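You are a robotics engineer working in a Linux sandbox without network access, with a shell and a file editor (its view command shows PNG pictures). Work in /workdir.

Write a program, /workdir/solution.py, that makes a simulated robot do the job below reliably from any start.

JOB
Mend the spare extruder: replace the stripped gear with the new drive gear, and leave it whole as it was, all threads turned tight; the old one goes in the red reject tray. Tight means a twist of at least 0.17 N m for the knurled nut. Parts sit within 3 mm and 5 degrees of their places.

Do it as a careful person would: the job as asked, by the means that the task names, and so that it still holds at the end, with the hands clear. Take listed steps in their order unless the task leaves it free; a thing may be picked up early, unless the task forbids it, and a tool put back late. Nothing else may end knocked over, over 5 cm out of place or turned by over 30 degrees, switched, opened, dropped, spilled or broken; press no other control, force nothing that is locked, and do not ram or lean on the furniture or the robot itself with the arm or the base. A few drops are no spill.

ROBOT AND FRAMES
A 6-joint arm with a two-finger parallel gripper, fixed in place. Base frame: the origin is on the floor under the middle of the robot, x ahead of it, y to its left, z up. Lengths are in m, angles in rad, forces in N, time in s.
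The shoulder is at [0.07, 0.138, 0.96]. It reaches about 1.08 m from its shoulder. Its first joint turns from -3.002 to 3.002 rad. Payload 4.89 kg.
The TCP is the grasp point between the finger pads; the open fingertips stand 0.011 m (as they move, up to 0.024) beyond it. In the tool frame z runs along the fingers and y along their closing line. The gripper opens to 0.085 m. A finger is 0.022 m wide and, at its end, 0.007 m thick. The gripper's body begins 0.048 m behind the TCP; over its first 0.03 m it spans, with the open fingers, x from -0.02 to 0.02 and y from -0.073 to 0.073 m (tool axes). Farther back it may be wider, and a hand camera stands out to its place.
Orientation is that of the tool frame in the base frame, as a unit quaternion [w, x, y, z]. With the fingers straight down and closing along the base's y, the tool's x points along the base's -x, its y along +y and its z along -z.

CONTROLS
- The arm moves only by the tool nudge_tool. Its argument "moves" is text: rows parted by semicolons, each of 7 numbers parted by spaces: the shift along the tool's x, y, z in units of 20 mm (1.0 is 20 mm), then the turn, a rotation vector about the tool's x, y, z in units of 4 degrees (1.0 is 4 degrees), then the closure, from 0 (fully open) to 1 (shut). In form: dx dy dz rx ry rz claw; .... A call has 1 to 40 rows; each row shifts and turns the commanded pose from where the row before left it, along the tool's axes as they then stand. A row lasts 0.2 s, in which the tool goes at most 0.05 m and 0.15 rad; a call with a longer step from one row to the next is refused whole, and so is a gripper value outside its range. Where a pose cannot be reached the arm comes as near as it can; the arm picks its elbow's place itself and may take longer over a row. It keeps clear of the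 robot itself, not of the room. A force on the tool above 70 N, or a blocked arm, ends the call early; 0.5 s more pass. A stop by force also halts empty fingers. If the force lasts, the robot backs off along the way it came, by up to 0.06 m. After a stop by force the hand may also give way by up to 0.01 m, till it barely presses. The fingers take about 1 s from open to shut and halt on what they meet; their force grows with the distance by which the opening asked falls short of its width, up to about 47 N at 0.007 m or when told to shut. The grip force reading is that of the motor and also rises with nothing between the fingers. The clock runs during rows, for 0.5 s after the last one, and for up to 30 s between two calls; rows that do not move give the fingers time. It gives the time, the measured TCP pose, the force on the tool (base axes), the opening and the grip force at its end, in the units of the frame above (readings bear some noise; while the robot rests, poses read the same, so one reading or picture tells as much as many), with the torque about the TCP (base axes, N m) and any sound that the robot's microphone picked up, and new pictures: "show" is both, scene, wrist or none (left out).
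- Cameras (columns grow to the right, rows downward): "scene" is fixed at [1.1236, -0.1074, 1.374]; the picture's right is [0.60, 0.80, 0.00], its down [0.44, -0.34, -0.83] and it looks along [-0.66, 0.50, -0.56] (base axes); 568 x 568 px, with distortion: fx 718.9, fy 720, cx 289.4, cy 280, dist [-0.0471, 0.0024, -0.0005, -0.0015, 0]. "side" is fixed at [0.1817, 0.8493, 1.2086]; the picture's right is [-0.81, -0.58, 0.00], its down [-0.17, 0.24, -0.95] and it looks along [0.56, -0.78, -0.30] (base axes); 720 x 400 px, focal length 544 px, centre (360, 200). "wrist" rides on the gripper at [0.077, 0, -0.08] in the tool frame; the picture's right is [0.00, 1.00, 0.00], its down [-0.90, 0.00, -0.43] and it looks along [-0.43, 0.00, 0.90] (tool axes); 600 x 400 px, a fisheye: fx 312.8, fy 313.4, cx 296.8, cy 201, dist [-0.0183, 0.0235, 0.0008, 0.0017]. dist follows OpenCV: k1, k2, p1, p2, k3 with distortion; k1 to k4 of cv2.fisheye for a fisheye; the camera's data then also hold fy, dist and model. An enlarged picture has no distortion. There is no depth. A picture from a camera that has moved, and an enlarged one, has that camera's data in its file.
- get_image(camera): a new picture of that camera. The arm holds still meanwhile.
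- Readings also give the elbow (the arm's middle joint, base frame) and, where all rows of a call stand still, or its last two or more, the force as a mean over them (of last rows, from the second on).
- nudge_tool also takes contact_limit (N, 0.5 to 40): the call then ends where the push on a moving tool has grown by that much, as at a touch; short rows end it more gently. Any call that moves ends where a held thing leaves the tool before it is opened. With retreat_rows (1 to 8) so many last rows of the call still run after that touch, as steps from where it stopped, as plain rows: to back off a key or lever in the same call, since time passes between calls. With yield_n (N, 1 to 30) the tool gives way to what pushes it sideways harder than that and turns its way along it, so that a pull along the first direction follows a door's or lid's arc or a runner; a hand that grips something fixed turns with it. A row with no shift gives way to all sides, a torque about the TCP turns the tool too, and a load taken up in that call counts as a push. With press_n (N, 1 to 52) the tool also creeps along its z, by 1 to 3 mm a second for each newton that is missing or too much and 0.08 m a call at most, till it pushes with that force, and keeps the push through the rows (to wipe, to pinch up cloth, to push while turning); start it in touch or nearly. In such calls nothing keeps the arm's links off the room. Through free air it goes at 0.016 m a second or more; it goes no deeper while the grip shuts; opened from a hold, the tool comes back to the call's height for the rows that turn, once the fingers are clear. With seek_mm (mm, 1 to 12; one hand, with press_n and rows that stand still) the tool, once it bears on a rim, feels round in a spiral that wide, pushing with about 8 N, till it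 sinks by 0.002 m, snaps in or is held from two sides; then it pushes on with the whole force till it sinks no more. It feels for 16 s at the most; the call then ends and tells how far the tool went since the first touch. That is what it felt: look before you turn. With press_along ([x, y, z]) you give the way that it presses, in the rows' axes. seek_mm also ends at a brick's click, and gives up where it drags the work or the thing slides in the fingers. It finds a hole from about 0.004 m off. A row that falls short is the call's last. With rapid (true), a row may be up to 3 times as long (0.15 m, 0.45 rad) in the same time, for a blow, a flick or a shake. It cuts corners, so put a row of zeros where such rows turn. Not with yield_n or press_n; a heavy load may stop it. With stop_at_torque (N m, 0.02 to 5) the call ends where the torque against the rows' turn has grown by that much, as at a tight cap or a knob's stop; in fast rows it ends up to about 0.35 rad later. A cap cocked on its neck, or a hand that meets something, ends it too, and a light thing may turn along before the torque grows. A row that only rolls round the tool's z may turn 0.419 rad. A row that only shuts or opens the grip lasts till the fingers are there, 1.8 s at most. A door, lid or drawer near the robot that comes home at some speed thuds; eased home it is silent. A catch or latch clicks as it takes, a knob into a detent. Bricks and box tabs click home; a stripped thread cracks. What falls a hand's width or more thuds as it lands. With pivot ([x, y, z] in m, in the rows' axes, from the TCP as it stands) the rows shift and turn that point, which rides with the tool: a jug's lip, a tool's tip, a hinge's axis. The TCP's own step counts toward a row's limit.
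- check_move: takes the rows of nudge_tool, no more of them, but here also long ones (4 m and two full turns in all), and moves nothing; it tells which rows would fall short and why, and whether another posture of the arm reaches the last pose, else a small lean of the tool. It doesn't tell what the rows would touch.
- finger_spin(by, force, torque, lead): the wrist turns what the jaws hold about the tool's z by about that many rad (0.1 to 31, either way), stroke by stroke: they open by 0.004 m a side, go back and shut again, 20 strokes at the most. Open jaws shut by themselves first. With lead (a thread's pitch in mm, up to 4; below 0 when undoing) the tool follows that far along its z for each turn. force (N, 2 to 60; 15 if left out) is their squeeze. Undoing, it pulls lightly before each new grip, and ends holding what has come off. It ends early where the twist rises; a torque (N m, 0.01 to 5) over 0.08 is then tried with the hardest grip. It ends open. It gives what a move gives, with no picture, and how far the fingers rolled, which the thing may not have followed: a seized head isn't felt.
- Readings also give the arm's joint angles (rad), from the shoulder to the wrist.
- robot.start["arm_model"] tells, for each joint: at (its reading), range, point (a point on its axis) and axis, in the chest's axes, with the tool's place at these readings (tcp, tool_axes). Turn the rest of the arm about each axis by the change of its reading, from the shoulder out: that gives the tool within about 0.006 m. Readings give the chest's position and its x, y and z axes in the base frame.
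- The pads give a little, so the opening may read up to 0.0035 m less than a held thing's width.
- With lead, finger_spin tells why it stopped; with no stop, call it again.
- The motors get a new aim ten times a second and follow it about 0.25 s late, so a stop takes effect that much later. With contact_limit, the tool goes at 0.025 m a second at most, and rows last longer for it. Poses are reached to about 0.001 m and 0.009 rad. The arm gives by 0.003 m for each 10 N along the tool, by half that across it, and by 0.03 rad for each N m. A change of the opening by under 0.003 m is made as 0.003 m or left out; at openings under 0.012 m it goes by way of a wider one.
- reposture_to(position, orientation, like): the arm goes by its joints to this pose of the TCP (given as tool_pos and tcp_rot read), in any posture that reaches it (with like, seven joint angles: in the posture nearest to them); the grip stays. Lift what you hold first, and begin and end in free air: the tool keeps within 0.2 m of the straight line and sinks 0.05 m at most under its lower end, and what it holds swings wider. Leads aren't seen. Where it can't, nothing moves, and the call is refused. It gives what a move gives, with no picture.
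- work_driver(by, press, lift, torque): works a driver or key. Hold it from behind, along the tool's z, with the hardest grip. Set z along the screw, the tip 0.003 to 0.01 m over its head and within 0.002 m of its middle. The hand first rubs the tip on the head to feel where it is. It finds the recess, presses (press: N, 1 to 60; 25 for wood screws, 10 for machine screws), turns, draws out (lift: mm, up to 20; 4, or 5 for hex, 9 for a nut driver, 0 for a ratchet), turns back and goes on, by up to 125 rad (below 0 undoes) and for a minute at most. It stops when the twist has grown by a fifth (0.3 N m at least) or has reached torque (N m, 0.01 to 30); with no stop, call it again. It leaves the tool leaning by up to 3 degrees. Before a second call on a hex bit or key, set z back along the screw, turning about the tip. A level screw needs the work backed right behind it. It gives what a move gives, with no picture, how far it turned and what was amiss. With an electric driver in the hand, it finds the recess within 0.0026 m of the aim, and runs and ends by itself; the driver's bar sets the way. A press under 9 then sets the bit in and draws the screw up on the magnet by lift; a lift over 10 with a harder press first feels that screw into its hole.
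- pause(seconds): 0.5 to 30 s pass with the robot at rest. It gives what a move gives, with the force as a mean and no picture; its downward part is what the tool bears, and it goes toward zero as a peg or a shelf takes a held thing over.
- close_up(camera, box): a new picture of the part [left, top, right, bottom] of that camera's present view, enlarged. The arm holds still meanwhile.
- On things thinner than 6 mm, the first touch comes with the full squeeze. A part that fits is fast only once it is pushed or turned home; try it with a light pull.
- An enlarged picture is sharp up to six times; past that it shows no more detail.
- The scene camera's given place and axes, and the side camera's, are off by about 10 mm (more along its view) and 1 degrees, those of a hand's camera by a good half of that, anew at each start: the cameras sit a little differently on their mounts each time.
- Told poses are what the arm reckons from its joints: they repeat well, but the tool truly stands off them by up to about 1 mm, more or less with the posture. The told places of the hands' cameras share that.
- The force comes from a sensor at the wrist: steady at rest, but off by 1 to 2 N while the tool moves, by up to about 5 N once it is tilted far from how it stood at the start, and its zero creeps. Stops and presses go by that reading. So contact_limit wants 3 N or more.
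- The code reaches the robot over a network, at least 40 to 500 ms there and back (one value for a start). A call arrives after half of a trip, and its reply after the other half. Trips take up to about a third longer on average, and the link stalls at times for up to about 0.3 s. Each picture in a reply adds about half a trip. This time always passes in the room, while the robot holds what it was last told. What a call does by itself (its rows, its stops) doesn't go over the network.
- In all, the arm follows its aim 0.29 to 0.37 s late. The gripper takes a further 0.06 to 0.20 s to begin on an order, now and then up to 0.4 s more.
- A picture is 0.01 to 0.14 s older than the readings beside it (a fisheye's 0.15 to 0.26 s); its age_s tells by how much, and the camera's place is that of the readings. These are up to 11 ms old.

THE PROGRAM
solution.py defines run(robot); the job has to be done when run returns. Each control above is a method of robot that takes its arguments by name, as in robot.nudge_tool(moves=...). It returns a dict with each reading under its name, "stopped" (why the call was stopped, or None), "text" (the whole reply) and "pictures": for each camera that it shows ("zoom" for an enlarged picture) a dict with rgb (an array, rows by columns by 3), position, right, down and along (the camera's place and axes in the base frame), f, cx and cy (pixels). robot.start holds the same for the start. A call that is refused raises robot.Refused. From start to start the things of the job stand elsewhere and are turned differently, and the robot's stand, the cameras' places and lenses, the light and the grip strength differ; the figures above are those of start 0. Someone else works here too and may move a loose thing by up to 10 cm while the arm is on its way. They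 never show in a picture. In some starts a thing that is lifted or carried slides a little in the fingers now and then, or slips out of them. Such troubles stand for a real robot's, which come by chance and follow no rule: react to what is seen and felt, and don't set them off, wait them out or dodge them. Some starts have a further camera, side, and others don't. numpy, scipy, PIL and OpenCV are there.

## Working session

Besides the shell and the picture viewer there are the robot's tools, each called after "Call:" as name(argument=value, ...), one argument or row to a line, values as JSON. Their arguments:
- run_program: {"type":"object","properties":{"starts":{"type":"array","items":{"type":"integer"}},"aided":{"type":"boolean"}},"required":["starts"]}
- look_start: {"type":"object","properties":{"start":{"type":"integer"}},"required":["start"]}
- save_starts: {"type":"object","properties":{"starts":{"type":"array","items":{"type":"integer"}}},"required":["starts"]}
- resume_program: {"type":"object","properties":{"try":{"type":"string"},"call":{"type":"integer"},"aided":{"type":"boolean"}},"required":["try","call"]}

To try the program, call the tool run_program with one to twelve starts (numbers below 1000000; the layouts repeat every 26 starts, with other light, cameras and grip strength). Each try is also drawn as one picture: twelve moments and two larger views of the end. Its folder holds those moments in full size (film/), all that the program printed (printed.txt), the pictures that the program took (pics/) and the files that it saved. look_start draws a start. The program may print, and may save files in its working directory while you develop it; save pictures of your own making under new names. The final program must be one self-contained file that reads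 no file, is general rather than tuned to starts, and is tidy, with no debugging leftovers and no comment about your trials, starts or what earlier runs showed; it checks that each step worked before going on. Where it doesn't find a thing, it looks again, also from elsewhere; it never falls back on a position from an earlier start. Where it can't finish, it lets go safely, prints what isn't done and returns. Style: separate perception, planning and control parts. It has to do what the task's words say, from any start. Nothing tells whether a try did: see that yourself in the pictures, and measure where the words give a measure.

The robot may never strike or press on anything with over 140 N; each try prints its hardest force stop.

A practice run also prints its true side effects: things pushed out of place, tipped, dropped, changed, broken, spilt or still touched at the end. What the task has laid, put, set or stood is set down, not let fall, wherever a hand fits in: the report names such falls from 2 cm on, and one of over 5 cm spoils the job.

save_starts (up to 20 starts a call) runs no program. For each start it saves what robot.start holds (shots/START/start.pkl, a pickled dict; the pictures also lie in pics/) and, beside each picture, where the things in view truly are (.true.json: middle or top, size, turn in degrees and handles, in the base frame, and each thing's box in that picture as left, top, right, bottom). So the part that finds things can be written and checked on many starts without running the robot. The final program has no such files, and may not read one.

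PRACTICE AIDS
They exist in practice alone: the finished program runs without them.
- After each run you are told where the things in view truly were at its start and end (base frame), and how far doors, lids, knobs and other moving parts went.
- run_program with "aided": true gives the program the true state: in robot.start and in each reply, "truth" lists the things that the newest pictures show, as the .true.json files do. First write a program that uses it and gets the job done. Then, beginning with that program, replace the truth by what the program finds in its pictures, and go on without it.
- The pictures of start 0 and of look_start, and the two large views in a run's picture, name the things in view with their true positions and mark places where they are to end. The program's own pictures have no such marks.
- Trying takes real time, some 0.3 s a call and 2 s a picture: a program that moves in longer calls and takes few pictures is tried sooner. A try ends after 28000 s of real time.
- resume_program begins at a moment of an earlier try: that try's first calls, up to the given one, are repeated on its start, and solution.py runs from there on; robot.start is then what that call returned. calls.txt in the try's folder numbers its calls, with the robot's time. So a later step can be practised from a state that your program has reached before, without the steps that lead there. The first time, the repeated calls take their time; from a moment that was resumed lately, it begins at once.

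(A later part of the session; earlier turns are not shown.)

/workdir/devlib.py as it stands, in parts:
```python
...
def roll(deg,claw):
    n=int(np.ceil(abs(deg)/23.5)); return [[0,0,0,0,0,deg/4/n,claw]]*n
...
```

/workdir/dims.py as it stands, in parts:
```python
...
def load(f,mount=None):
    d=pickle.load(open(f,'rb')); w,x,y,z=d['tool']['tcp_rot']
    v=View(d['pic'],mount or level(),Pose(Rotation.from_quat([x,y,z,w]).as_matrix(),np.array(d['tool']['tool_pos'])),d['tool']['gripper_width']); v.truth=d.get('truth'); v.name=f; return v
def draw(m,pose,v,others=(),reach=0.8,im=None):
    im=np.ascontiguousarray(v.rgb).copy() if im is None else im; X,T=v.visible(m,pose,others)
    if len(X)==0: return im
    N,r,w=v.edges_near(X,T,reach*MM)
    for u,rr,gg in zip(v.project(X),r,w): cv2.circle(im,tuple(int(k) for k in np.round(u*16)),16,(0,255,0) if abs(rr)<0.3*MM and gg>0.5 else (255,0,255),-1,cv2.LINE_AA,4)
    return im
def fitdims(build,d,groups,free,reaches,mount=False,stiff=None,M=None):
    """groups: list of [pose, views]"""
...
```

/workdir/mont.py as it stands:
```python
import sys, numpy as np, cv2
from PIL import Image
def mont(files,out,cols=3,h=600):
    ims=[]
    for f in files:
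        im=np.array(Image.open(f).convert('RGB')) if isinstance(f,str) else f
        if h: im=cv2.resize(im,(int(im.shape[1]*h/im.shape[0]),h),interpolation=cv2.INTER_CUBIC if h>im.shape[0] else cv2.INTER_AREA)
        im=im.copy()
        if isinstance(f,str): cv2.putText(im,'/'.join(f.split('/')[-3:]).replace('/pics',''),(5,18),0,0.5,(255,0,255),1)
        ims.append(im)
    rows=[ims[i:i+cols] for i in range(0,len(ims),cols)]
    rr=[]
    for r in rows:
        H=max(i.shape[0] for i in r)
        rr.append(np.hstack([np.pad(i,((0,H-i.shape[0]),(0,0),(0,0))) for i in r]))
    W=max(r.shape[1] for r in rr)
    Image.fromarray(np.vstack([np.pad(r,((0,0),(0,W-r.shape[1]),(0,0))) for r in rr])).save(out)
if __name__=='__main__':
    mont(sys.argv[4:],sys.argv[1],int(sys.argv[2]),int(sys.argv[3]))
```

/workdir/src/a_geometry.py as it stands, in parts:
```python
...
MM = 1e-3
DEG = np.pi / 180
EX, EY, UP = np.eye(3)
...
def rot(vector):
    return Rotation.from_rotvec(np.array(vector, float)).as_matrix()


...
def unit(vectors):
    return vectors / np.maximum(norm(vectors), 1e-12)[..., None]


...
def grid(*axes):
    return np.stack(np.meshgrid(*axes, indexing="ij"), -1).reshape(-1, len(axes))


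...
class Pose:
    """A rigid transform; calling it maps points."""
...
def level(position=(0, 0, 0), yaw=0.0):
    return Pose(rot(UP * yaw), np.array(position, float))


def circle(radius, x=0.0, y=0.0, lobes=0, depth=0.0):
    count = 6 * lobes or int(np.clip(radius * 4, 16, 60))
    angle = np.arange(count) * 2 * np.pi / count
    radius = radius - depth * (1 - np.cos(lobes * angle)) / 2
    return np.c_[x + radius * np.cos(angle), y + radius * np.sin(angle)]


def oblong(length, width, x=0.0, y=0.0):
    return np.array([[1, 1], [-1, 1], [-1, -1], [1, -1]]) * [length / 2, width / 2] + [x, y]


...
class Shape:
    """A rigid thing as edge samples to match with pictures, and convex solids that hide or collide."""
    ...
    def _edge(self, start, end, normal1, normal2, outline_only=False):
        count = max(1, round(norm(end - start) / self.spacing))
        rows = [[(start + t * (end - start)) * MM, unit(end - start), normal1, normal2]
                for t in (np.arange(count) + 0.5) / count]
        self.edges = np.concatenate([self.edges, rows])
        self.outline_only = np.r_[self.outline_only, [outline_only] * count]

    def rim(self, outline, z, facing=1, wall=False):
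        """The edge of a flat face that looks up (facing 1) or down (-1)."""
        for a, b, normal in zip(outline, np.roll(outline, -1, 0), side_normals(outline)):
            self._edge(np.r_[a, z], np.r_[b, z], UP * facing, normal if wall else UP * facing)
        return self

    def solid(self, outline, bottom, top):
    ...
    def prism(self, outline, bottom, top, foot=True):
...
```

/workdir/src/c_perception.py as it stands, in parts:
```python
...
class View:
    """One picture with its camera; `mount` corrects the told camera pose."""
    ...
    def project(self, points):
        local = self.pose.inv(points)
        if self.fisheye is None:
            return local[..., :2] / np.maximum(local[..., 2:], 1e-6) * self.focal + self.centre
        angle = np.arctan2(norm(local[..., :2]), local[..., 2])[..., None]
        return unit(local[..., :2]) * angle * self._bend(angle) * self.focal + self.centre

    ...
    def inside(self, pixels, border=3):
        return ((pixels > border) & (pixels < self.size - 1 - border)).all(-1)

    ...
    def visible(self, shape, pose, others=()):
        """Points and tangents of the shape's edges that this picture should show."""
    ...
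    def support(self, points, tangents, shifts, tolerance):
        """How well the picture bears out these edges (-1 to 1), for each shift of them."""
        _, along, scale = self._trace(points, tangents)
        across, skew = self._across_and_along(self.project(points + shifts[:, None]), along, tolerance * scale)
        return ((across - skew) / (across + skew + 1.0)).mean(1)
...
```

View /workdir/v/a.png

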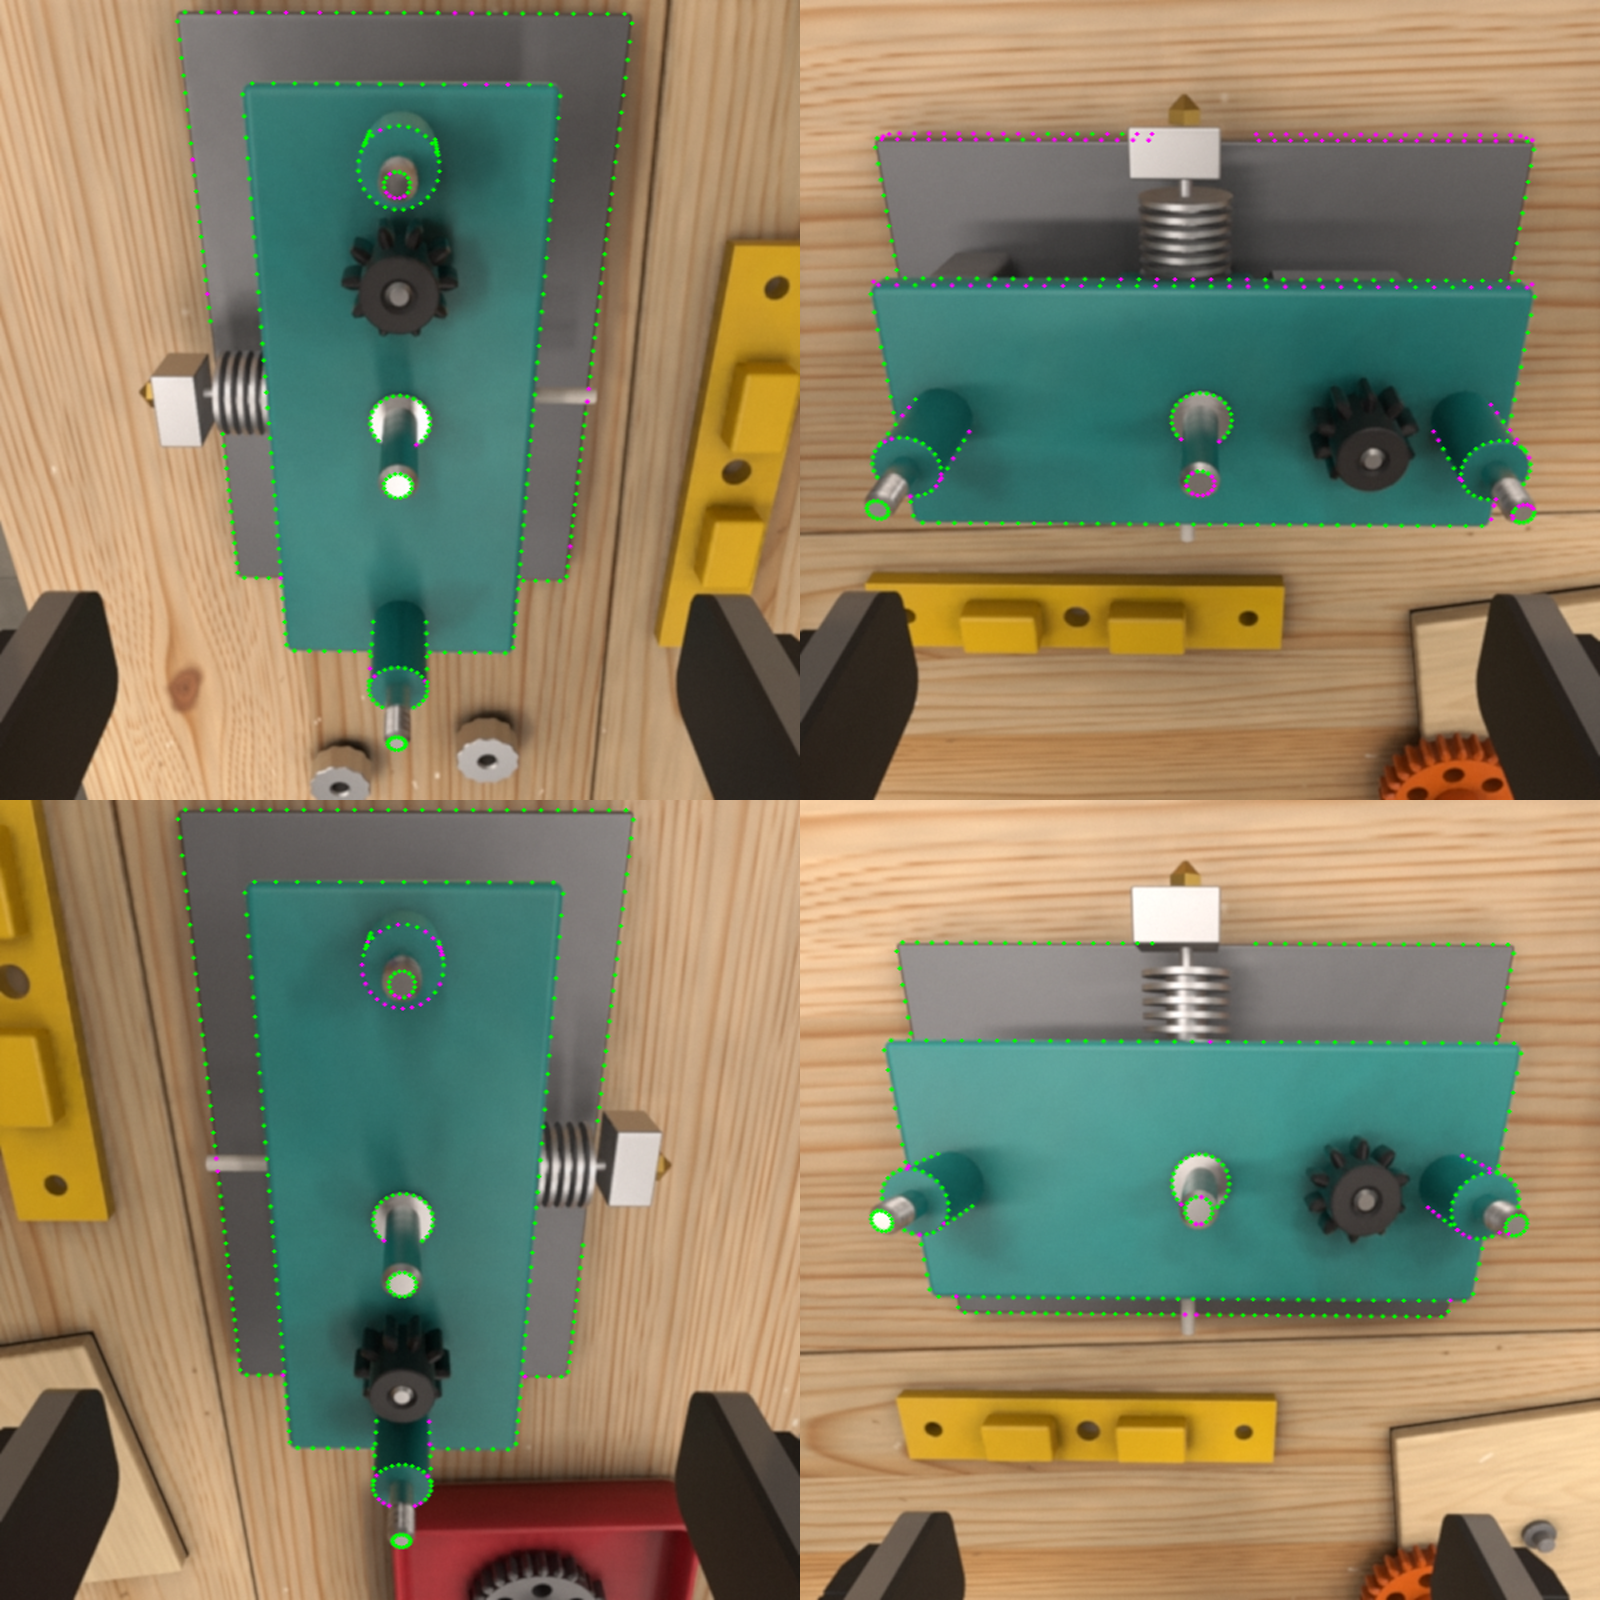

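```bash
cd /workdir && cat > t3.py <<'E'
exec(open('dims.py').read())
R='runs/014_start9/'
def frame(d):
    m=Shape(4)
    m.prism(oblong(d['pl'],d['pw']),d['pb'],d['pt'])
    m.prism(oblong(d['bl'],d['bw']),d['bb'],d['bz'])
    for s in(1,-1):
        m.prism(circle(d['pr'],60*s),57,82,foot=False); m.rim(circle(d['sr'],60*s),d['sz']); m.solid(circle(3,60*s),82,95)
    m.rim(circle(d['wr']),60); m.rim(circle(d['tr']),d['tz']); m.solid(circle(4),57,86)
    m.solid(circle(12,-36),57,69);m.solid(circle(9,-36),57,77); m.solid(oblong(22,40,0,-45),22,47)
    return m
d=dict(pl=143.8,pw=61.7,pb=52,pt=57,bl=170,bw=110,bb=0,bz=10,pr=7,sr=2,sz=97,wr=7,tr=3,tz=87)
V=[load(R+f'bare{i}.pkl') for i in range(4)]+[load(R+f'barez{i}.pkl') for i in range(4)]
G=[[level([0.7428,0.2110,0.820],-47.35*DEG),V]]
M=Pose(rot(np.array([-0.41,-0.70,-0.17])*DEG),np.array([ 2.45,-4.53+1.3,-2.2+2.7])*MM)
d,M=fitdims(frame,d,G,list(d),(2,2,1.5,1.5,1,1,1,.8,.8,.8),True,[1e3,1e3,1e-6,1e-2,1e-2,1e6],M)
pickle.dump((M.R,M.p),open('m9.pkl','wb')); F=G[0][0]; FR=frame(d)
ims=[]
def cover(d):
    m=Shape(3)
    m.prism(oblong(d['l'],d['w']),0,d['t'])
    for s in(1,-1):
        m.prism(oblong(d['bl'],d['bw'],s*d['bx']),d['t'],d['bz'],foot=False)
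        m.rim(circle(d['hr'],60*s),d['t'])
    m.rim(circle(d['cr']),d['t'])
    return m
d=dict(l=144,w=28,t=7,bl=25,bw=17,bx=23.5,bz=17,hr=3.6,cr=4.4)
G=[[F@level([0,0,0.082]),[load(R+'cover0.pkl',M),load(R+'cover_held0.pkl',M)]+[load(f'runs/013_start9/asm{i}.pkl',M) for i in range(3)]],
   [level([0.85,0.25,0.82],-47*DEG),[load(R+f'{n}.pkl',M) for n in('cover_table0','bare0','bare1','bare2','open1','openz1')]]]
d,_=fitdims(cover,d,G,list(d),(2,2,1.5,1,1,.8,.8,.8))
ims+=[draw(cover(d),G[0][0],v) for v in G[0][1][::2]]+[draw(cover(d),G[1][0],G[1][1][0])]
def nut(d):
    m=Shape(2)
    m.rim(circle(d['r'],lobes=12,depth=d['d']),d['h']); m.rim(circle(d['hr']),d['h']); m.solid(circle(11.2),4,14)
    return m
d=dict(r=12,d=0.7,hr=4.2,h=14)
def best(m,p,views,yaws):
    def sc(P): return np.mean([v.support(*v.visible(m,P),np.zeros((1,3)),0.3*MM)[0] for v in views])
    C=[level(p+[dx,dy,0],y) for y in yaws for dx in np.arange(-2,2.1,.5)*MM for dy in np.arange(-2,2.1,.5)*MM]
    s=[sc(P) for P in C]; print(max(s)); return C[int(np.argmax(s))]
VV=[load(f'runs/013_start9/asm{i}.pkl',M) for i in range(3)]
G=[[best(nut(d),F([s*0.06,0,0.089]),VV,np.arange(0,30,7.5)*DEG),VV] for s in(1,-1)]
for p,n in(((0.85,0.06,0.82),'nut_table0'),((0.88,0.11,0.82),'nut_table1')):
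    VV=[load(R+n+'.pkl',M)]; G.append([best(nut(d),np.array(p),VV,np.arange(0,30,7.5)*DEG),VV])
d,_=fitdims(nut,d,G,['r','d','hr'],(1,1,.8,.8,.5,.5,.5),stiff=[1e3,1e3,1e-6,1e-2,1e-2,1e-2])
ims+=[draw(nut(d),g[0],g[1][0]) for g in G[2:]]
def gear(d):
    m=Shape(2.5)
    m.rim(circle(d['r']),d['t']); m.solid(circle(23),0,9)
    for a in range(6): m.rim(circle(d['hr'],d['hx']*np.cos(a*np.pi/3),d['hx']*np.sin(a*np.pi/3)),d['t'])
    m.prism(circle(d['ur']),9,d['h'],foot=False); m.rim(circle(d['br']),d['h'])
    return m
d=dict(r=23.5,t=9,hr=4,hx=16,ur=9,h=21,br=4.3)
V1=[load(R+f'openz{i}.pkl',M) for i in range(4)]; V2=[load(R+f'new{i}.pkl',M) for i in range(3)]
G=[[best(gear(d),F([0,0,0.06]),V1[:2],np.arange(0,60,10)*DEG),V1],[best(gear(d),np.array([0.813,0.406,0.829]),V2[:2],np.arange(0,60,10)*DEG),V2]]
d,_=fitdims(gear,d,G,['r','hr','hx','ur','h','br'],(1.5,1,1,.8,.8,.5,.5,.5))
ims+=[draw(gear(d),g[0],g[1][k]) for g in G for k in (0,1)][:3]
mont(ims,'v/a.png',3,600)
E
time python3 t3.py
```

```text
{'pl': 143.83, 'pw': 61.68, 'pb': 44.78, 'pt': 57.05, 'bl': 170.0, 'bw': 109.92, 'bb': -20.33, 'bz': 9.73, 'pr': 7.0, 'sr': 3.02, 'sz': 95.87, 'wr': 6.93, 'tr': 4.04, 'tz': 86.12} med|e| 0.081
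  pose [0.7427 0.211  0.82  ] yaw -47.34 tilt 0.00
  mount [-0.41  -0.699 -0.18 ] [ 2.43 -5.79  0.44]
{'l': 144.2, 'w': 28.06, 't': 6.37, 'bl': 25.38, 'bw': 15.53, 'bx': 25.05, 'bz': 15.84, 'hr': 3.31, 'cr': 4.53} med|e| 0.117
  pose [0.7429 0.2114 0.9027] yaw -47.19 tilt 0.29
  pose [0.8497 0.2499 0.8207] yaw -47.32 tilt 0.14
0.6595288875019976
0.6382177074300791
0.5972674177829086
0.6074696216774277
{'r': 11.88, 'd': 0.78, 'hr': 3.91} med|e| 0.081
  pose [0.7836 0.1674 0.9087] yaw -2.34 tilt 0.00
  pose [0.702  0.2556 0.9092] yaw -2.23 tilt 0.00
  pose [0.8483 0.0605 0.821 ] yaw -1.54 tilt 0.00
  pose [0.8787 0.1099 0.821 ] yaw -0.25 tilt 0.00
0.46397266668463577
0.4149684805853572
{'r': 23.81, 'hr': 4.15, 'hx': 16.03, 'ur': 9.05, 'h': 19.57, 'br': 4.36} med|e| 0.067
  pose [0.7427 0.2111 0.8812] yaw 12.67 tilt 0.11
  pose [0.8128 0.4063 0.8299] yaw 54.08 tilt 0.17
real	0m10.792s
user	0m12.075s
sys	0m0.449s
```

View /workdir/v/a.png

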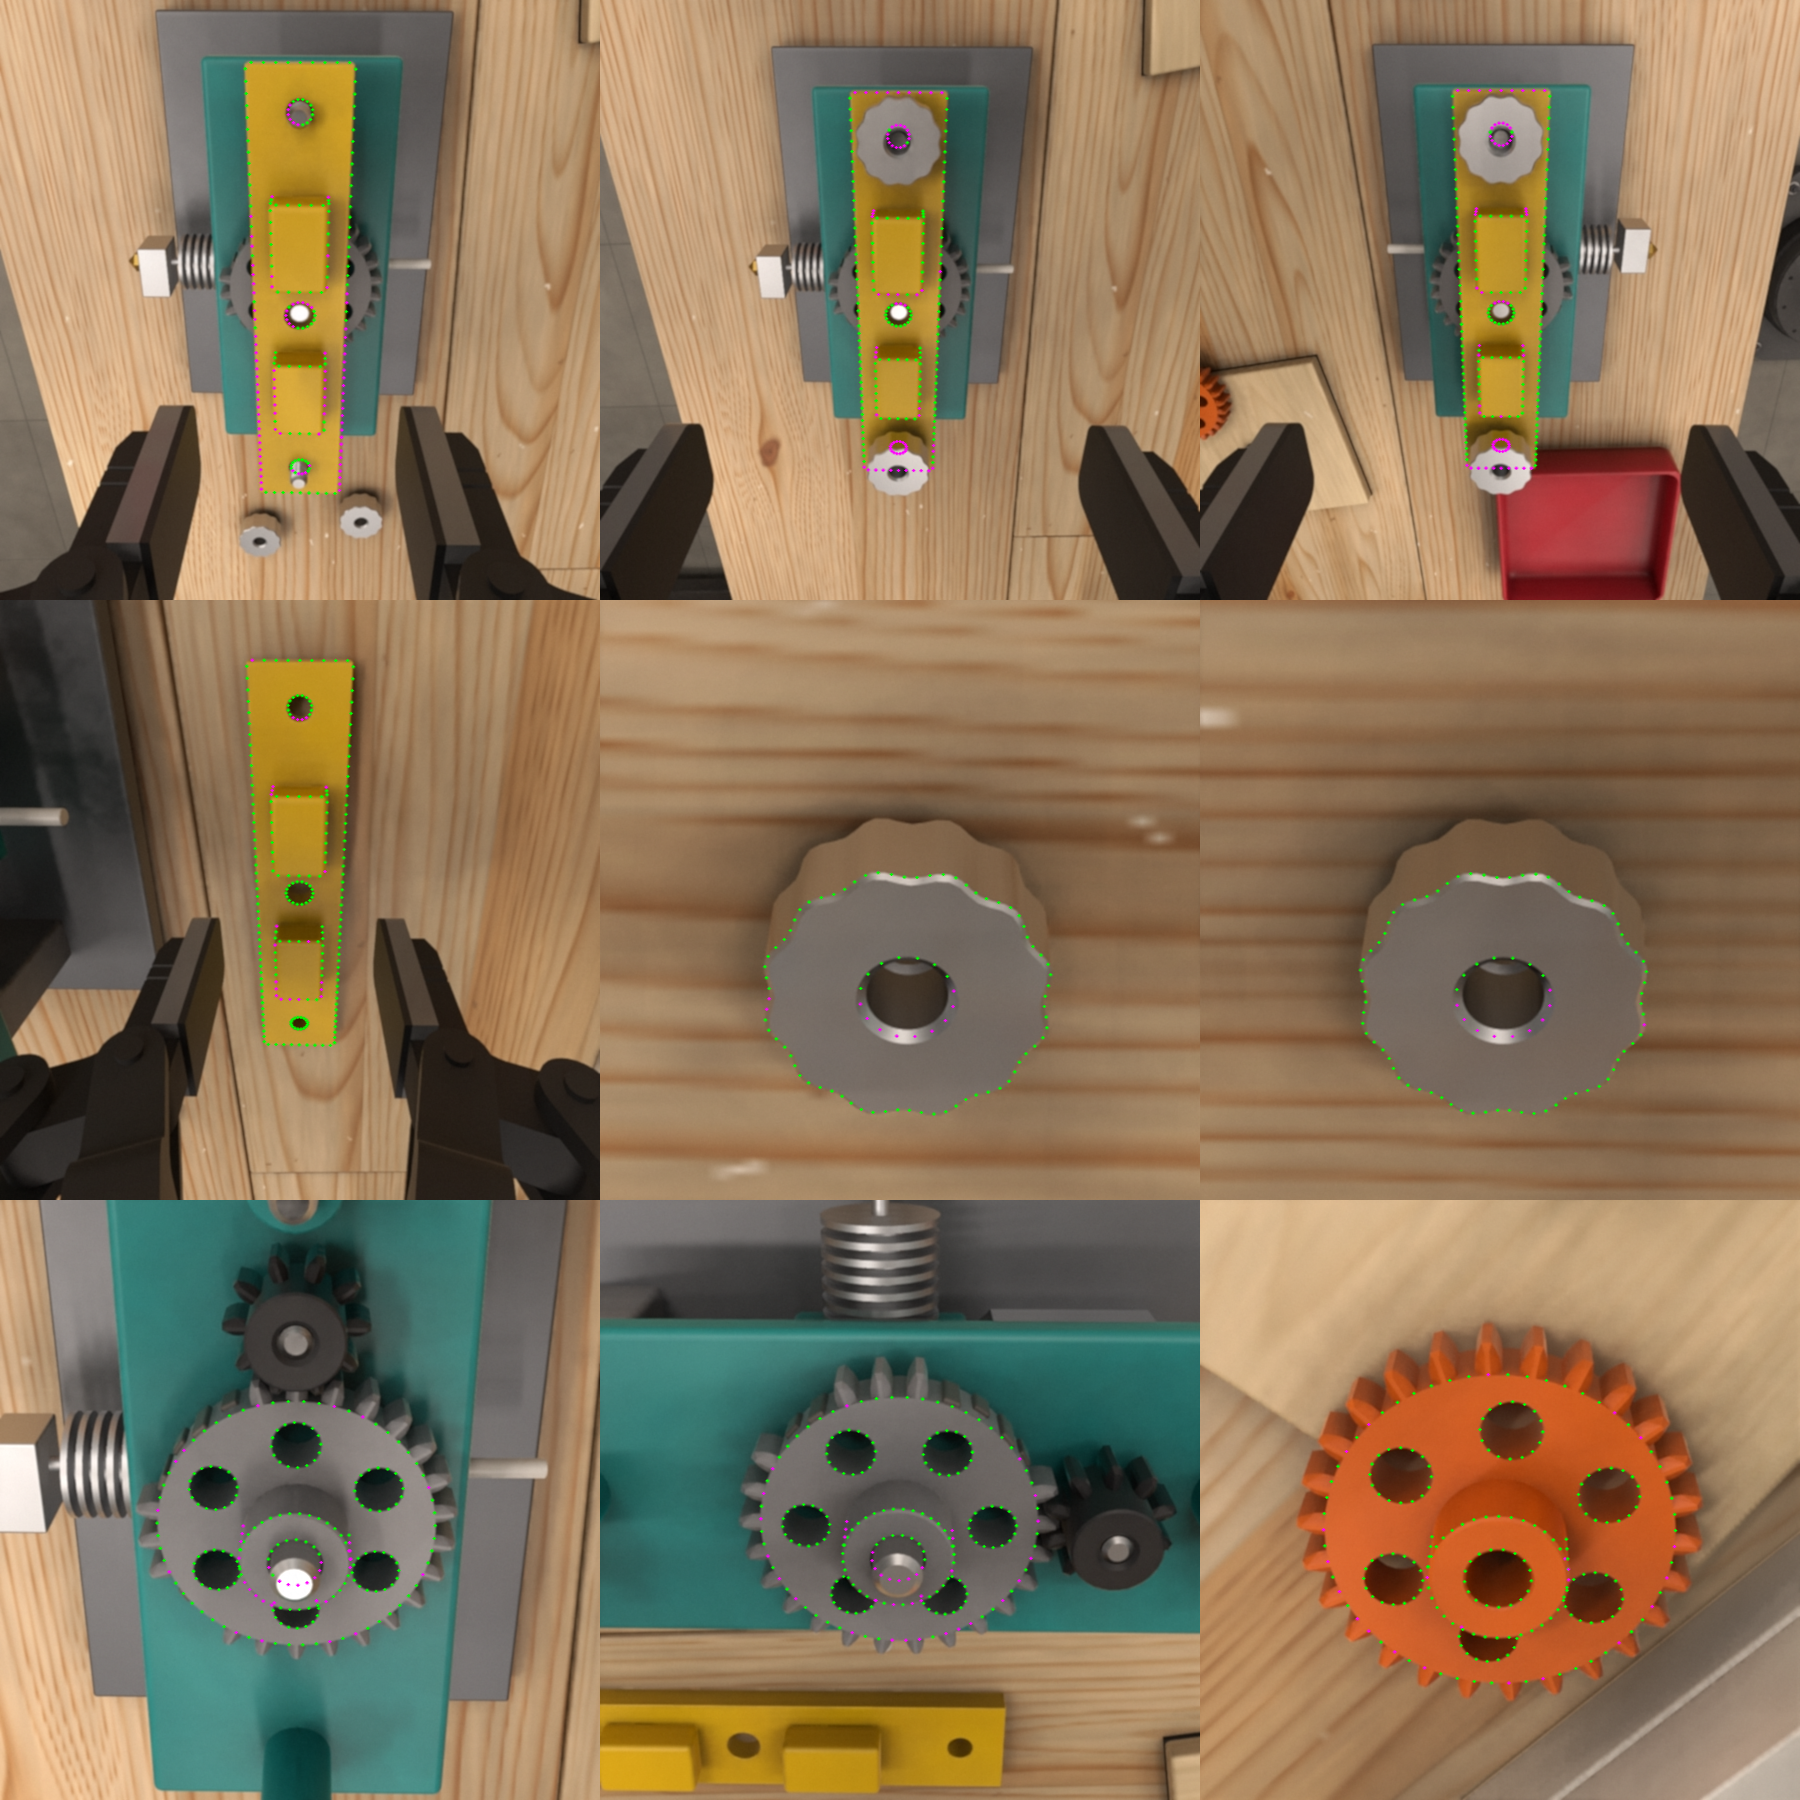

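```bash
cd /workdir && ls runs/01[0189]*/ runs/01[0189]*/pics | tr '\n' ' '; grep -h -i -E "left the tool|tilt|nut " runs/01[01]*/printed.txt | tail -12 | cut -c1-200; tail -8 runs/018_start9/printed.txt | cut -c1-200;  tail -8 runs/019_start9/printed.txt | cut -c1-200
```

```text
runs/010_start0/: calls.txt film film.png nut_held0.pkl pics printed.txt solution.py  runs/010_start0/pics: 000_scene.json 000_scene.png 000_side.json 000_side.png 000_wrist.json 000_wrist.png 069_zoom.json 069_zoom.png  runs/011_start0/: calls.txt film film.png pics printed.txt solution.py  runs/011_start0/pics: 075_wrist.json 075_wrist.png 078_wrist.json 078_wrist.png 080_wrist.json 080_wrist.png 081_wrist.json 081_wrist.png 082_wrist.json 082_wrist.png 083_wrist.json 083_wrist.png  runs/018_start9/: calls.txt film film.png printed.txt solution.py  runs/019_start9/: calls.txt cover_fallen.pkl cover_held2.pkl cover_seated.pkl film film.png pics printed.txt solution.py  runs/019_start9/pics: 228_zoom.json 228_zoom.png 238_zoom.json 238_zoom.png 241_zoom.json 241_zoom.png     knurled nut [0.795, 0.31, 0.916] -110.0 0 [0.909, 0.923]
    knurled nut [0.531, 0.46, 0.967] 46.0 1 [0.96, 0.974]
    knurled nut [0.795, 0.31, 0.916] -110.0 0 [0.909, 0.923]
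    knurled nut [0.531, 0.46, 0.967] 46.0 1 [0.96, 0.974]
    knurled nut [0.795, 0.31, 0.916] -110.0 0 [0.909, 0.923]
    knurled nut [0.531, 0.46, 0.967] 46.0 1 [0.96, 0.974]
    knurled nut [0.795, 0.31, 0.916] -110.0 0 [0.909, 0.923]
    knurled nut [0.531, 0.46, 0.937] 46.0 0 [0.93, 0.944]
    knurled nut [0.795, 0.31, 0.916] -110.0 0 [0.909, 0.923]
    knurled nut [0.531, 0.46, 0.907] 46.0 0 [0.9, 0.914]
STOP stopped in row 3: the held thing left the tool; the commanded pose is now the measured one
stopped in row 3: the held thing left the tool; the commanded pose is now the measured one
  File "solution.py", line 9, in run
    up(h); h.to(T(c+UP*0.975,Y)).run(); h.settle(T(c+UP*0.945+[0.001,0,0],Y),'over'); zoom(h,c+UP*0.925,0.085,'cover_held2')
           ~~~~~~~~~~~~~~~~~~~~~~~~~^^
  File "/workdir/hand0.py", line 67, in run
    if 'left the tool' in why: raise Dropped(why)
                               ^^^^^^^^^^^^^^^^^^
hand0.Dropped: stopped in row 9: the held thing left the tool; the commanded pose is now the measured one
  File "solution.py", line 13, in run
    up(h); h.to(T(n[1]+UP*0.975,Y+180)).run(); h.settle(T(n[1]+UP*0.951,Y+180),'over'); zoom(h,h.aim.p-UP*0.027,0.025,'nut_held2')
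           ~~~~~~~~~~~~~~~~~~~~~~~~~~~~~~~~^^
  File "/workdir/hand0.py", line 67, in run
    if 'left the tool' in why: raise Dropped(why)
                               ^^^^^^^^^^^^^^^^^^
hand0.Dropped: stopped in row 9: the held thing left the tool; the commanded pose is now the measured one
```

```bash
cd /workdir && cat > p.py <<'E'
import pickle,numpy as np,cv2
from mont import mont
from PIL import Image
ims=[pickle.load(open('runs/019_start9/cover_fallen.pkl','rb'))['pic']['rgb'],pickle.load(open('runs/009_start0/nut_on0.pkl','rb'))['pic']['rgb']]
ims+=[pickle.load(open(f'runs/013_start9/survey{i}.pkl','rb')) for i in range(3)]
ims=[i if isinstance(i,np.ndarray) else (i['pic']['rgb'] if 'pic' in i else i['rgb']) for i in ims]
ims.append('shots/9/pics/000_scene.png')
mont(ims,'v/a.png',3,500)
E
python3 p.py
```

```text
(no output)
```

View /workdir/v/a.png

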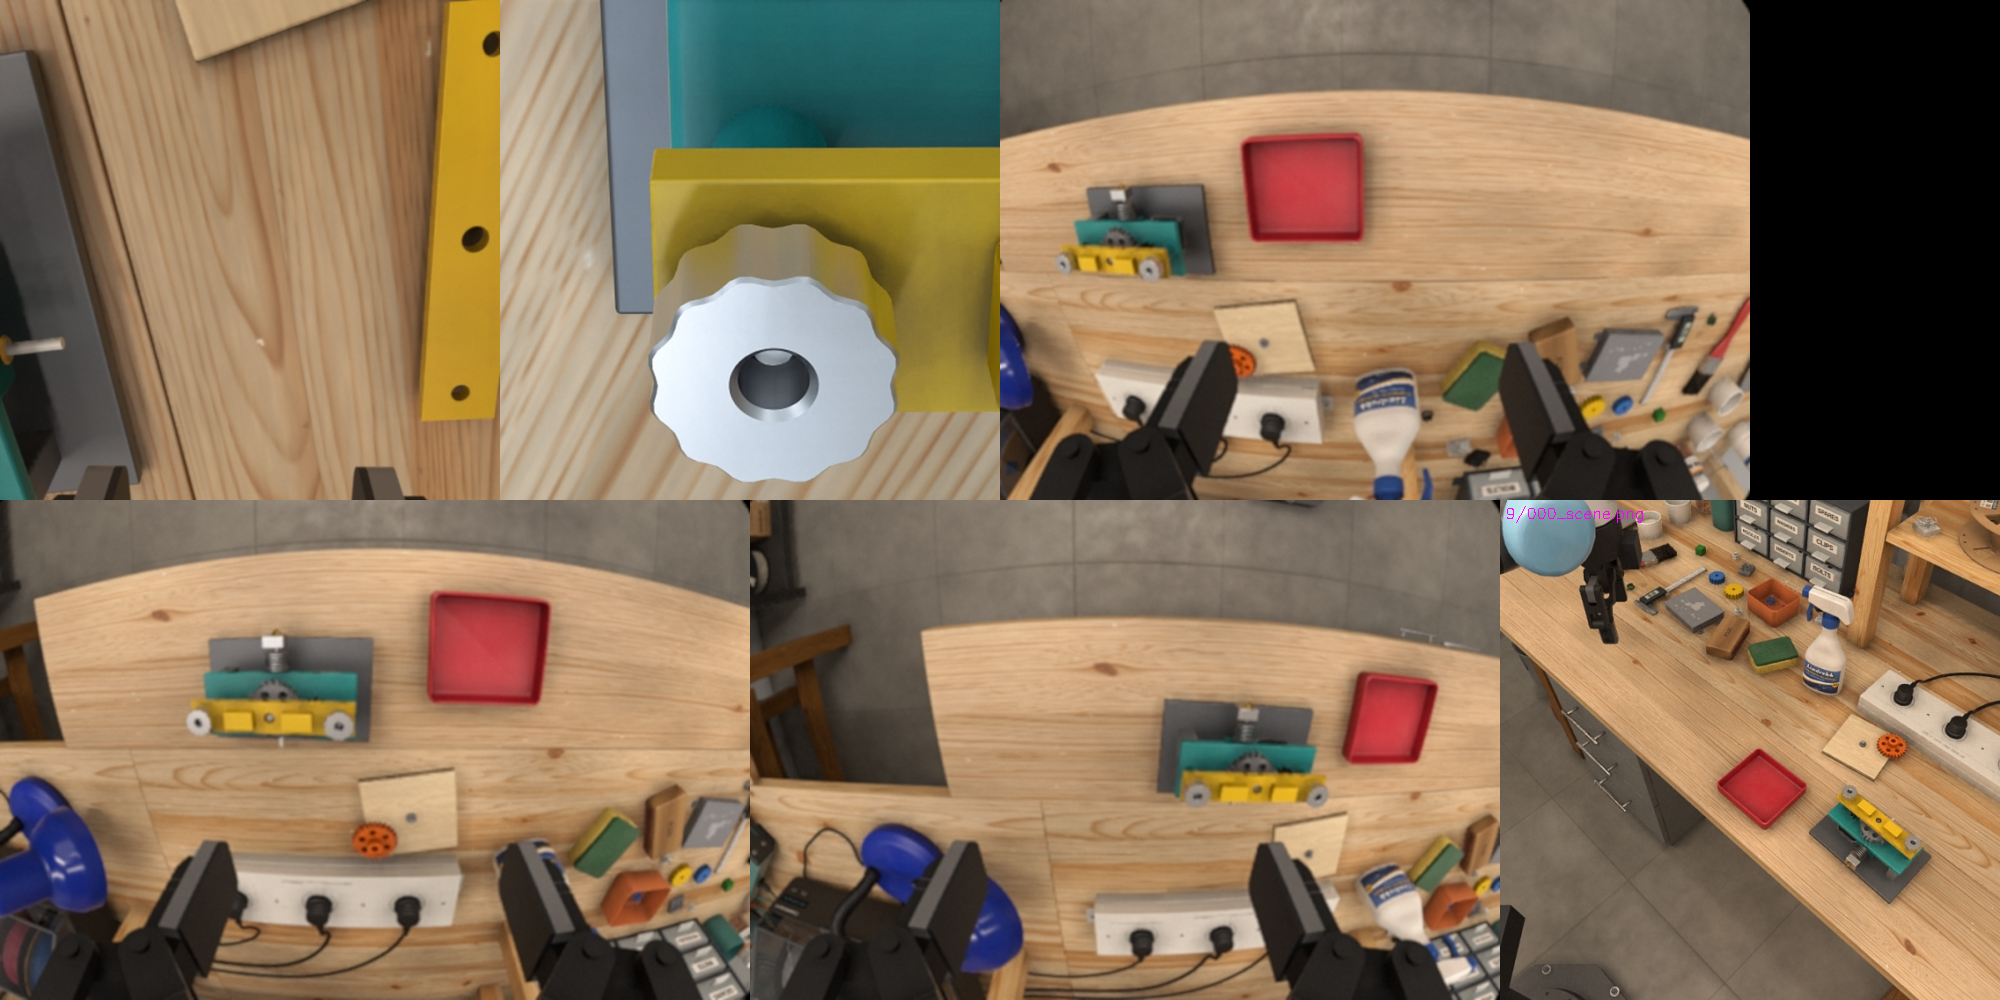

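```bash
cd /workdir && cat > t4.py <<'E'
exec(open('dims.py').read())
import json
def chroma(rgb):
    l=np.log(cv2.GaussianBlur(rgb.astype(np.float32),(0,0),1)+8)
    return np.dstack([l[...,0]-l[...,1],l[...,1]-l[...,2],l.mean(2)])
np.set_printoptions(precision=2,suppress=True,linewidth=200)
for cam in('wrist','scene'):
  print(cam)
  for i in range(0,26):
    d=pickle.load(open(f'shots/{i}/start.pkl','rb')); v=View(d['pictures'][cam],level()); c=chroma(v.rgb)
    T={t['name']:t for t in (lambda j:j if isinstance(j,list) else j['things'])(json.load(open(f'shots/{i}/pics/000_scene.true.json')))}
    e=np.array(T['spare extruder']['centre']); F=level([*e[:2],0.82],T['spare extruder']['yaw']*DEG)
    def samp(P):
        u=v.project(np.array(P)); u=u[v.inside(u)].round().astype(int)
        return c[u[:,1],u[:,0]]
    tab=samp(F(grid(np.arange(-.2,.2,.005),np.arange(-.2,.2,.005),[0])))
    if len(tab)<500: print(i,'none'); continue
    ok=tab[(tab[:,0]>0.03)&(tab[:,0]<0.45)&(tab[:,1]>0)&(tab[:,1]<0.7)]; m=np.median(ok,0)
    near=samp(F(grid(np.arange(-.1,.1,.002),np.arange(-.06,.06,.002),[0.07])))
    if len(near)<500: print(i,'none'); continue
    near=near-m
    teal=near[near[:,0]<-0.55]; yel=near[near[:,1]>0.6]
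    out=[m,np.median(teal,0)[:2] if len(teal) else None,np.median(yel,0)[:2] if len(yel) else None]
    for n in T:
        if 'new' in n or 'tray' in n:
            s=samp(np.array(T[n]['centre'])+grid(np.arange(-.03,.03,.002),np.arange(-.03,.03,.002),[0]))-m; s=s[s[:,0]>0.35]
            out+=[n[:4],np.median(s,0)[:2] if len(s) else None]
    print(i,*out)
E
python3 t4.py
```

```text
wrist
0 [0.09 0.17 5.39] [-0.99 -0.2 ] [0.05 0.9 ] new  [0.5  0.52] red  [ 0.97 -0.34]Traceback (most recent call last):
  File "/workdir/t4.py", line 26, in <module>
    s=samp(np.array(T[n]['centre'])+grid(np.arange(-.03,.03,.002),np.arange(-.03,.03,.002),[0]))-m; s=s[s[:,0]>0.35]
                    ~~~~^^^^^^^^^^
KeyError: 'centre'
```

```bash
cd /workdir && sed -i "s/np.array(T\[n\]\['centre'\])+grid/np.array(T[n].get('centre',T[n].get('top')))+grid/" t4.py && python3 t4.py 2>&1 | tail -60
```

```text
wrist
0 [0.09 0.17 5.39] [-0.99 -0.2 ] [0.05 0.9 ] new  [0.5  0.52] red  [ 0.97 -0.34]
1 [0.11 0.24 5.28] [-0.96 -0.19] [0.07 0.99] new  [0.52 0.49] red  [ 0.93 -0.33]
2 [0.07 0.22 5.32] [-0.99 -0.21] [0.04 0.93] new  [0.37 0.45] red  [ 0.96 -0.36]
3 [0.09 0.18 4.32] [-0.95 -0.18] [0.08 0.82] new  [0.49 0.51] red  [ 0.96 -0.33]
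4 [0.1  0.19 5.25] [-0.88 -0.18] [0.03 0.78] new  [0.45 0.41] red  [ 0.61 -0.27]
5 [0.16 0.22 5.2 ] [-0.97 -0.2 ] [0.04 0.95] new  [0.53 0.59] red  [ 0.98 -0.34]
6 [0.09 0.24 5.34] [-0.85 -0.17] [0.08 0.82] new  [0.47 0.46] red  [ 0.78 -0.3 ]
7 [0.12 0.21 5.31] [-0.97 -0.19] [0.06 0.95] new  [0.51 0.56] red  [ 0.95 -0.33]
8 [0.15 0.27 5.2 ] [-0.97 -0.2 ] [0.05 1.02] new  [0.53 0.56] red  [ 0.98 -0.35]
9 [0.17 0.25 4.89] [-0.89 -0.17] [0.07 0.87] new  [0.58 0.59] red  [ 0.72 -0.27]
10 [0.13 0.17 5.2 ] [-0.96 -0.19] [0.06 0.98] new  [0.35 0.59] red  [ 0.98 -0.34]
11 [0.13 0.22 5.01] [-0.97 -0.2 ] [0.05 0.94] new  [0.55 0.64] red  [ 0.89 -0.32]
12 none
13 [0.12 0.19 5.37] [-0.88 -0.18] [0.03 0.81] new  [0.42 0.25] red  [ 1.03 -0.34]
14 [0.08 0.2  5.36] [-0.85 -0.19] [0.06 0.88] new  [0.47 0.49] red  [ 0.61 -0.28]
15 [0.1  0.18 5.28] [-0.9  -0.19] [0.05 0.78] new  [0.55 0.54] red  [ 0.88 -0.32]
16 [0.13 0.2  5.29] [-0.99 -0.2 ] [0.04 0.93] new  [0.53 0.61] red  [ 0.95 -0.35]
17 [0.14 0.2  5.07] [-0.93 -0.19] [0.03 0.84] new  [0.55 0.57] red  [ 0.89 -0.32]
18 [0.11 0.16 4.22] [-0.78 -0.05] [0.14 0.83] new  None red  [ 0.81 -0.15]
19 [0.09 0.2  4.58] [-0.87 -0.14] None new  [0.52 0.51] red  [ 1.04 -0.29]
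20 [0.12 0.2  5.18] [-0.98 -0.19] [0.04 0.96] new  [0.54 0.62] red  [ 0.94 -0.33]
21 [0.16 0.28 5.27] [-0.94 -0.18] [0.07 0.96] new  None red  [ 0.95 -0.32]
22 [0.08 0.16 5.33] [-0.87 -0.17] [0.03 0.79] new  [0.47 0.52] red  [ 0.82 -0.29]
23 [0.14 0.23 5.34] [-0.85 -0.18] [0.01 0.78] new  [0.52 0.61] red  [ 0.85 -0.3 ]
24 [0.1  0.21 5.32] [-0.82 -0.17] [0.05 0.66] new  [0.5  0.54] red  [ 1.   -0.33]
25 [0.09 0.16 5.3 ] [-0.94 -0.19] [0.05 0.88] new  [0.45 0.46] red  None
scene
0 [0.09 0.16 5.31] [-1.   -0.19] [0.06 0.87] new  [0.53 0.46] red  [ 0.84 -0.31]
1 [0.15 0.25 5.24] [-0.91 -0.19] [0.06 0.9 ] new  [0.55 0.56] red  [ 0.81 -0.29]
2 [0.13 0.25 5.2 ] [-1.04 -0.2 ] [0.05 1.08] new  [0.53 0.6 ] red  [ 0.96 -0.33]
3 [0.12 0.19 5.33] [-1.02 -0.21] [0.04 1.07] new  [0.51 0.61] red  [ 1.   -0.36]
4 [0.09 0.18 5.22] [-1.04 -0.21] [0.04 1.04] new  [0.49 0.49] red  [ 0.97 -0.36]
5 [0.21 0.26 5.08] [-0.99 -0.21] [0.05 1.08] new  [0.55 0.57] red  [ 0.94 -0.34]
6 [0.15 0.26 5.18] [-1.  -0.2] [0.05 0.98] new  [0.49 0.44] red  [ 0.91 -0.33]
7 [0.17 0.26 5.28] [-0.81 -0.17] [0.07 0.78] new  [0.43 0.22] red  [ 0.66 -0.27]
8 [0.16 0.26 5.16] [-0.91 -0.2 ] [0.04 0.92] new  [0.44 0.27] red  [ 0.72 -0.29]
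9 [0.23 0.31 5.02] [-0.99 -0.2 ] [0.05 1.12] new  [0.57 0.67] red  [ 0.97 -0.34]
10 [0.16 0.19 5.15] [-1.01 -0.21] [0.04 1.07] new  [0.61 0.82] red  [ 1.03 -0.37]
11 [0.09 0.18 5.24] [-0.74 -0.16] [0.09 0.71] new  [0.42 0.23] red  [ 0.79 -0.28]
12 [0.09 0.25 5.25] [-1.01 -0.2 ] [0.05 0.95] new  [0.5  0.52] red  [ 0.96 -0.35]
13 [0.12 0.16 5.3 ] [-1.01 -0.2 ] [0.04 0.99] new  [0.46 0.4 ] red  [ 1.09 -0.38]
14 [0.09 0.19 5.36] [-0.98 -0.19] [0.05 0.95] new  [0.48 0.5 ] red  [ 0.99 -0.34]
15 [0.12 0.22 5.25] [-1.   -0.21] [0.05 1.01] new  [0.55 0.56] red  [ 1.01 -0.36]
16 [0.14 0.2  5.26] [-1.01 -0.21] [0.04 1.06] new  [0.52 0.5 ] red  [ 0.86 -0.32]
17 [0.17 0.21 5.11] [-1.03 -0.2 ] [0.05 1.08] new  [0.55 0.59] red  [ 1.01 -0.36]
18 [0.18 0.29 5.2 ] [-0.96 -0.19] [0.05 0.92] new  [0.53 0.55] red  [ 0.95 -0.32]
19 [0.16 0.25 5.16] [-0.7  -0.18] [0.04 0.69] new  [0.5  0.48] red  [ 0.73 -0.27]
20 [0.14 0.24 5.04] [-1.  -0.2] [0.05 1.04] new  [0.56 0.56] red  [ 0.95 -0.34]
21 [0.16 0.24 5.18] [-0.95 -0.2 ] [0.05 1.07] new  [0.54 0.57] red  [ 0.92 -0.33]
22 [0.11 0.17 5.32] [-0.98 -0.2 ] [0.03 0.84] new  [0.48 0.47] red  [ 0.91 -0.34]
23 [0.1  0.2  5.41] [-0.76 -0.16] [0.11 0.77] new  [0.46 0.24] red  [ 0.53 -0.23]
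24 [0.11 0.23 5.28] [-0.97 -0.2 ] [0.04 0.93] new  [0.53 0.57] red  [ 0.86 -0.32]
25 [0.19 0.22 5.24] [-0.96 -0.2 ] [0.04 0.95] new  [0.49 0.44] red  [ 0.92 -0.34]
```

```bash
cd /workdir && cat > t5.py <<'E'
exec(open('dims.py').read())
M=Pose(*pickle.load(open('m9.pkl','rb')))
R='runs/014_start9/'
def tray(d):
    m=Shape(4)
    for l,w,z in((d['l'],d['w'],d['h']),(d['li'],d['wi'],d['h'])):
        o=oblong(l,w)
        for a,b in zip(o,np.roll(o,-1,0)):
            t=unit(b-a)*10; m._edge(np.r_[a+t,z],np.r_[b-t,z],UP,UP)
    m.solid(oblong(100,100),0,3)
    return m
d=dict(l=120,w=110,h=24,li=113,wi=103)
V=[load(R+'tray0.pkl',M),load(R+'bare2.pkl',M),load('runs/013_start9/asm2.pkl',M)]
G=[[level([0.569,0.322,0.82],-45*DEG),V]]
d,_=fitdims(tray,d,G,['l','w','li','wi'],(2,1.5,1,1,.8,.8),stiff=[1e3,1e3,1e-6,1e-2,1e-2,1e-2])
import glob
mont([draw(tray(d),G[0][0],v) for v in V]+sorted(glob.glob('runs/014_start9/film/*'))[2:8:2],'v/a.png',3,600)
E
python3 t5.py; ls runs/014_start9/film
```

```text
{'l': 119.39, 'w': 109.62, 'li': 114.55, 'wi': 104.24} med|e| 0.109
  pose [0.5686 0.3216 0.8199] yaw -44.91 tilt 0.00
00_0s.png
01_21s.png
02_44s.png
03_68s.png
04_92s.png
05_117s.png
06_131s.png
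07_157s.png
08_194s.png
09_231s.png
10_270s.png
11_316s.png
```

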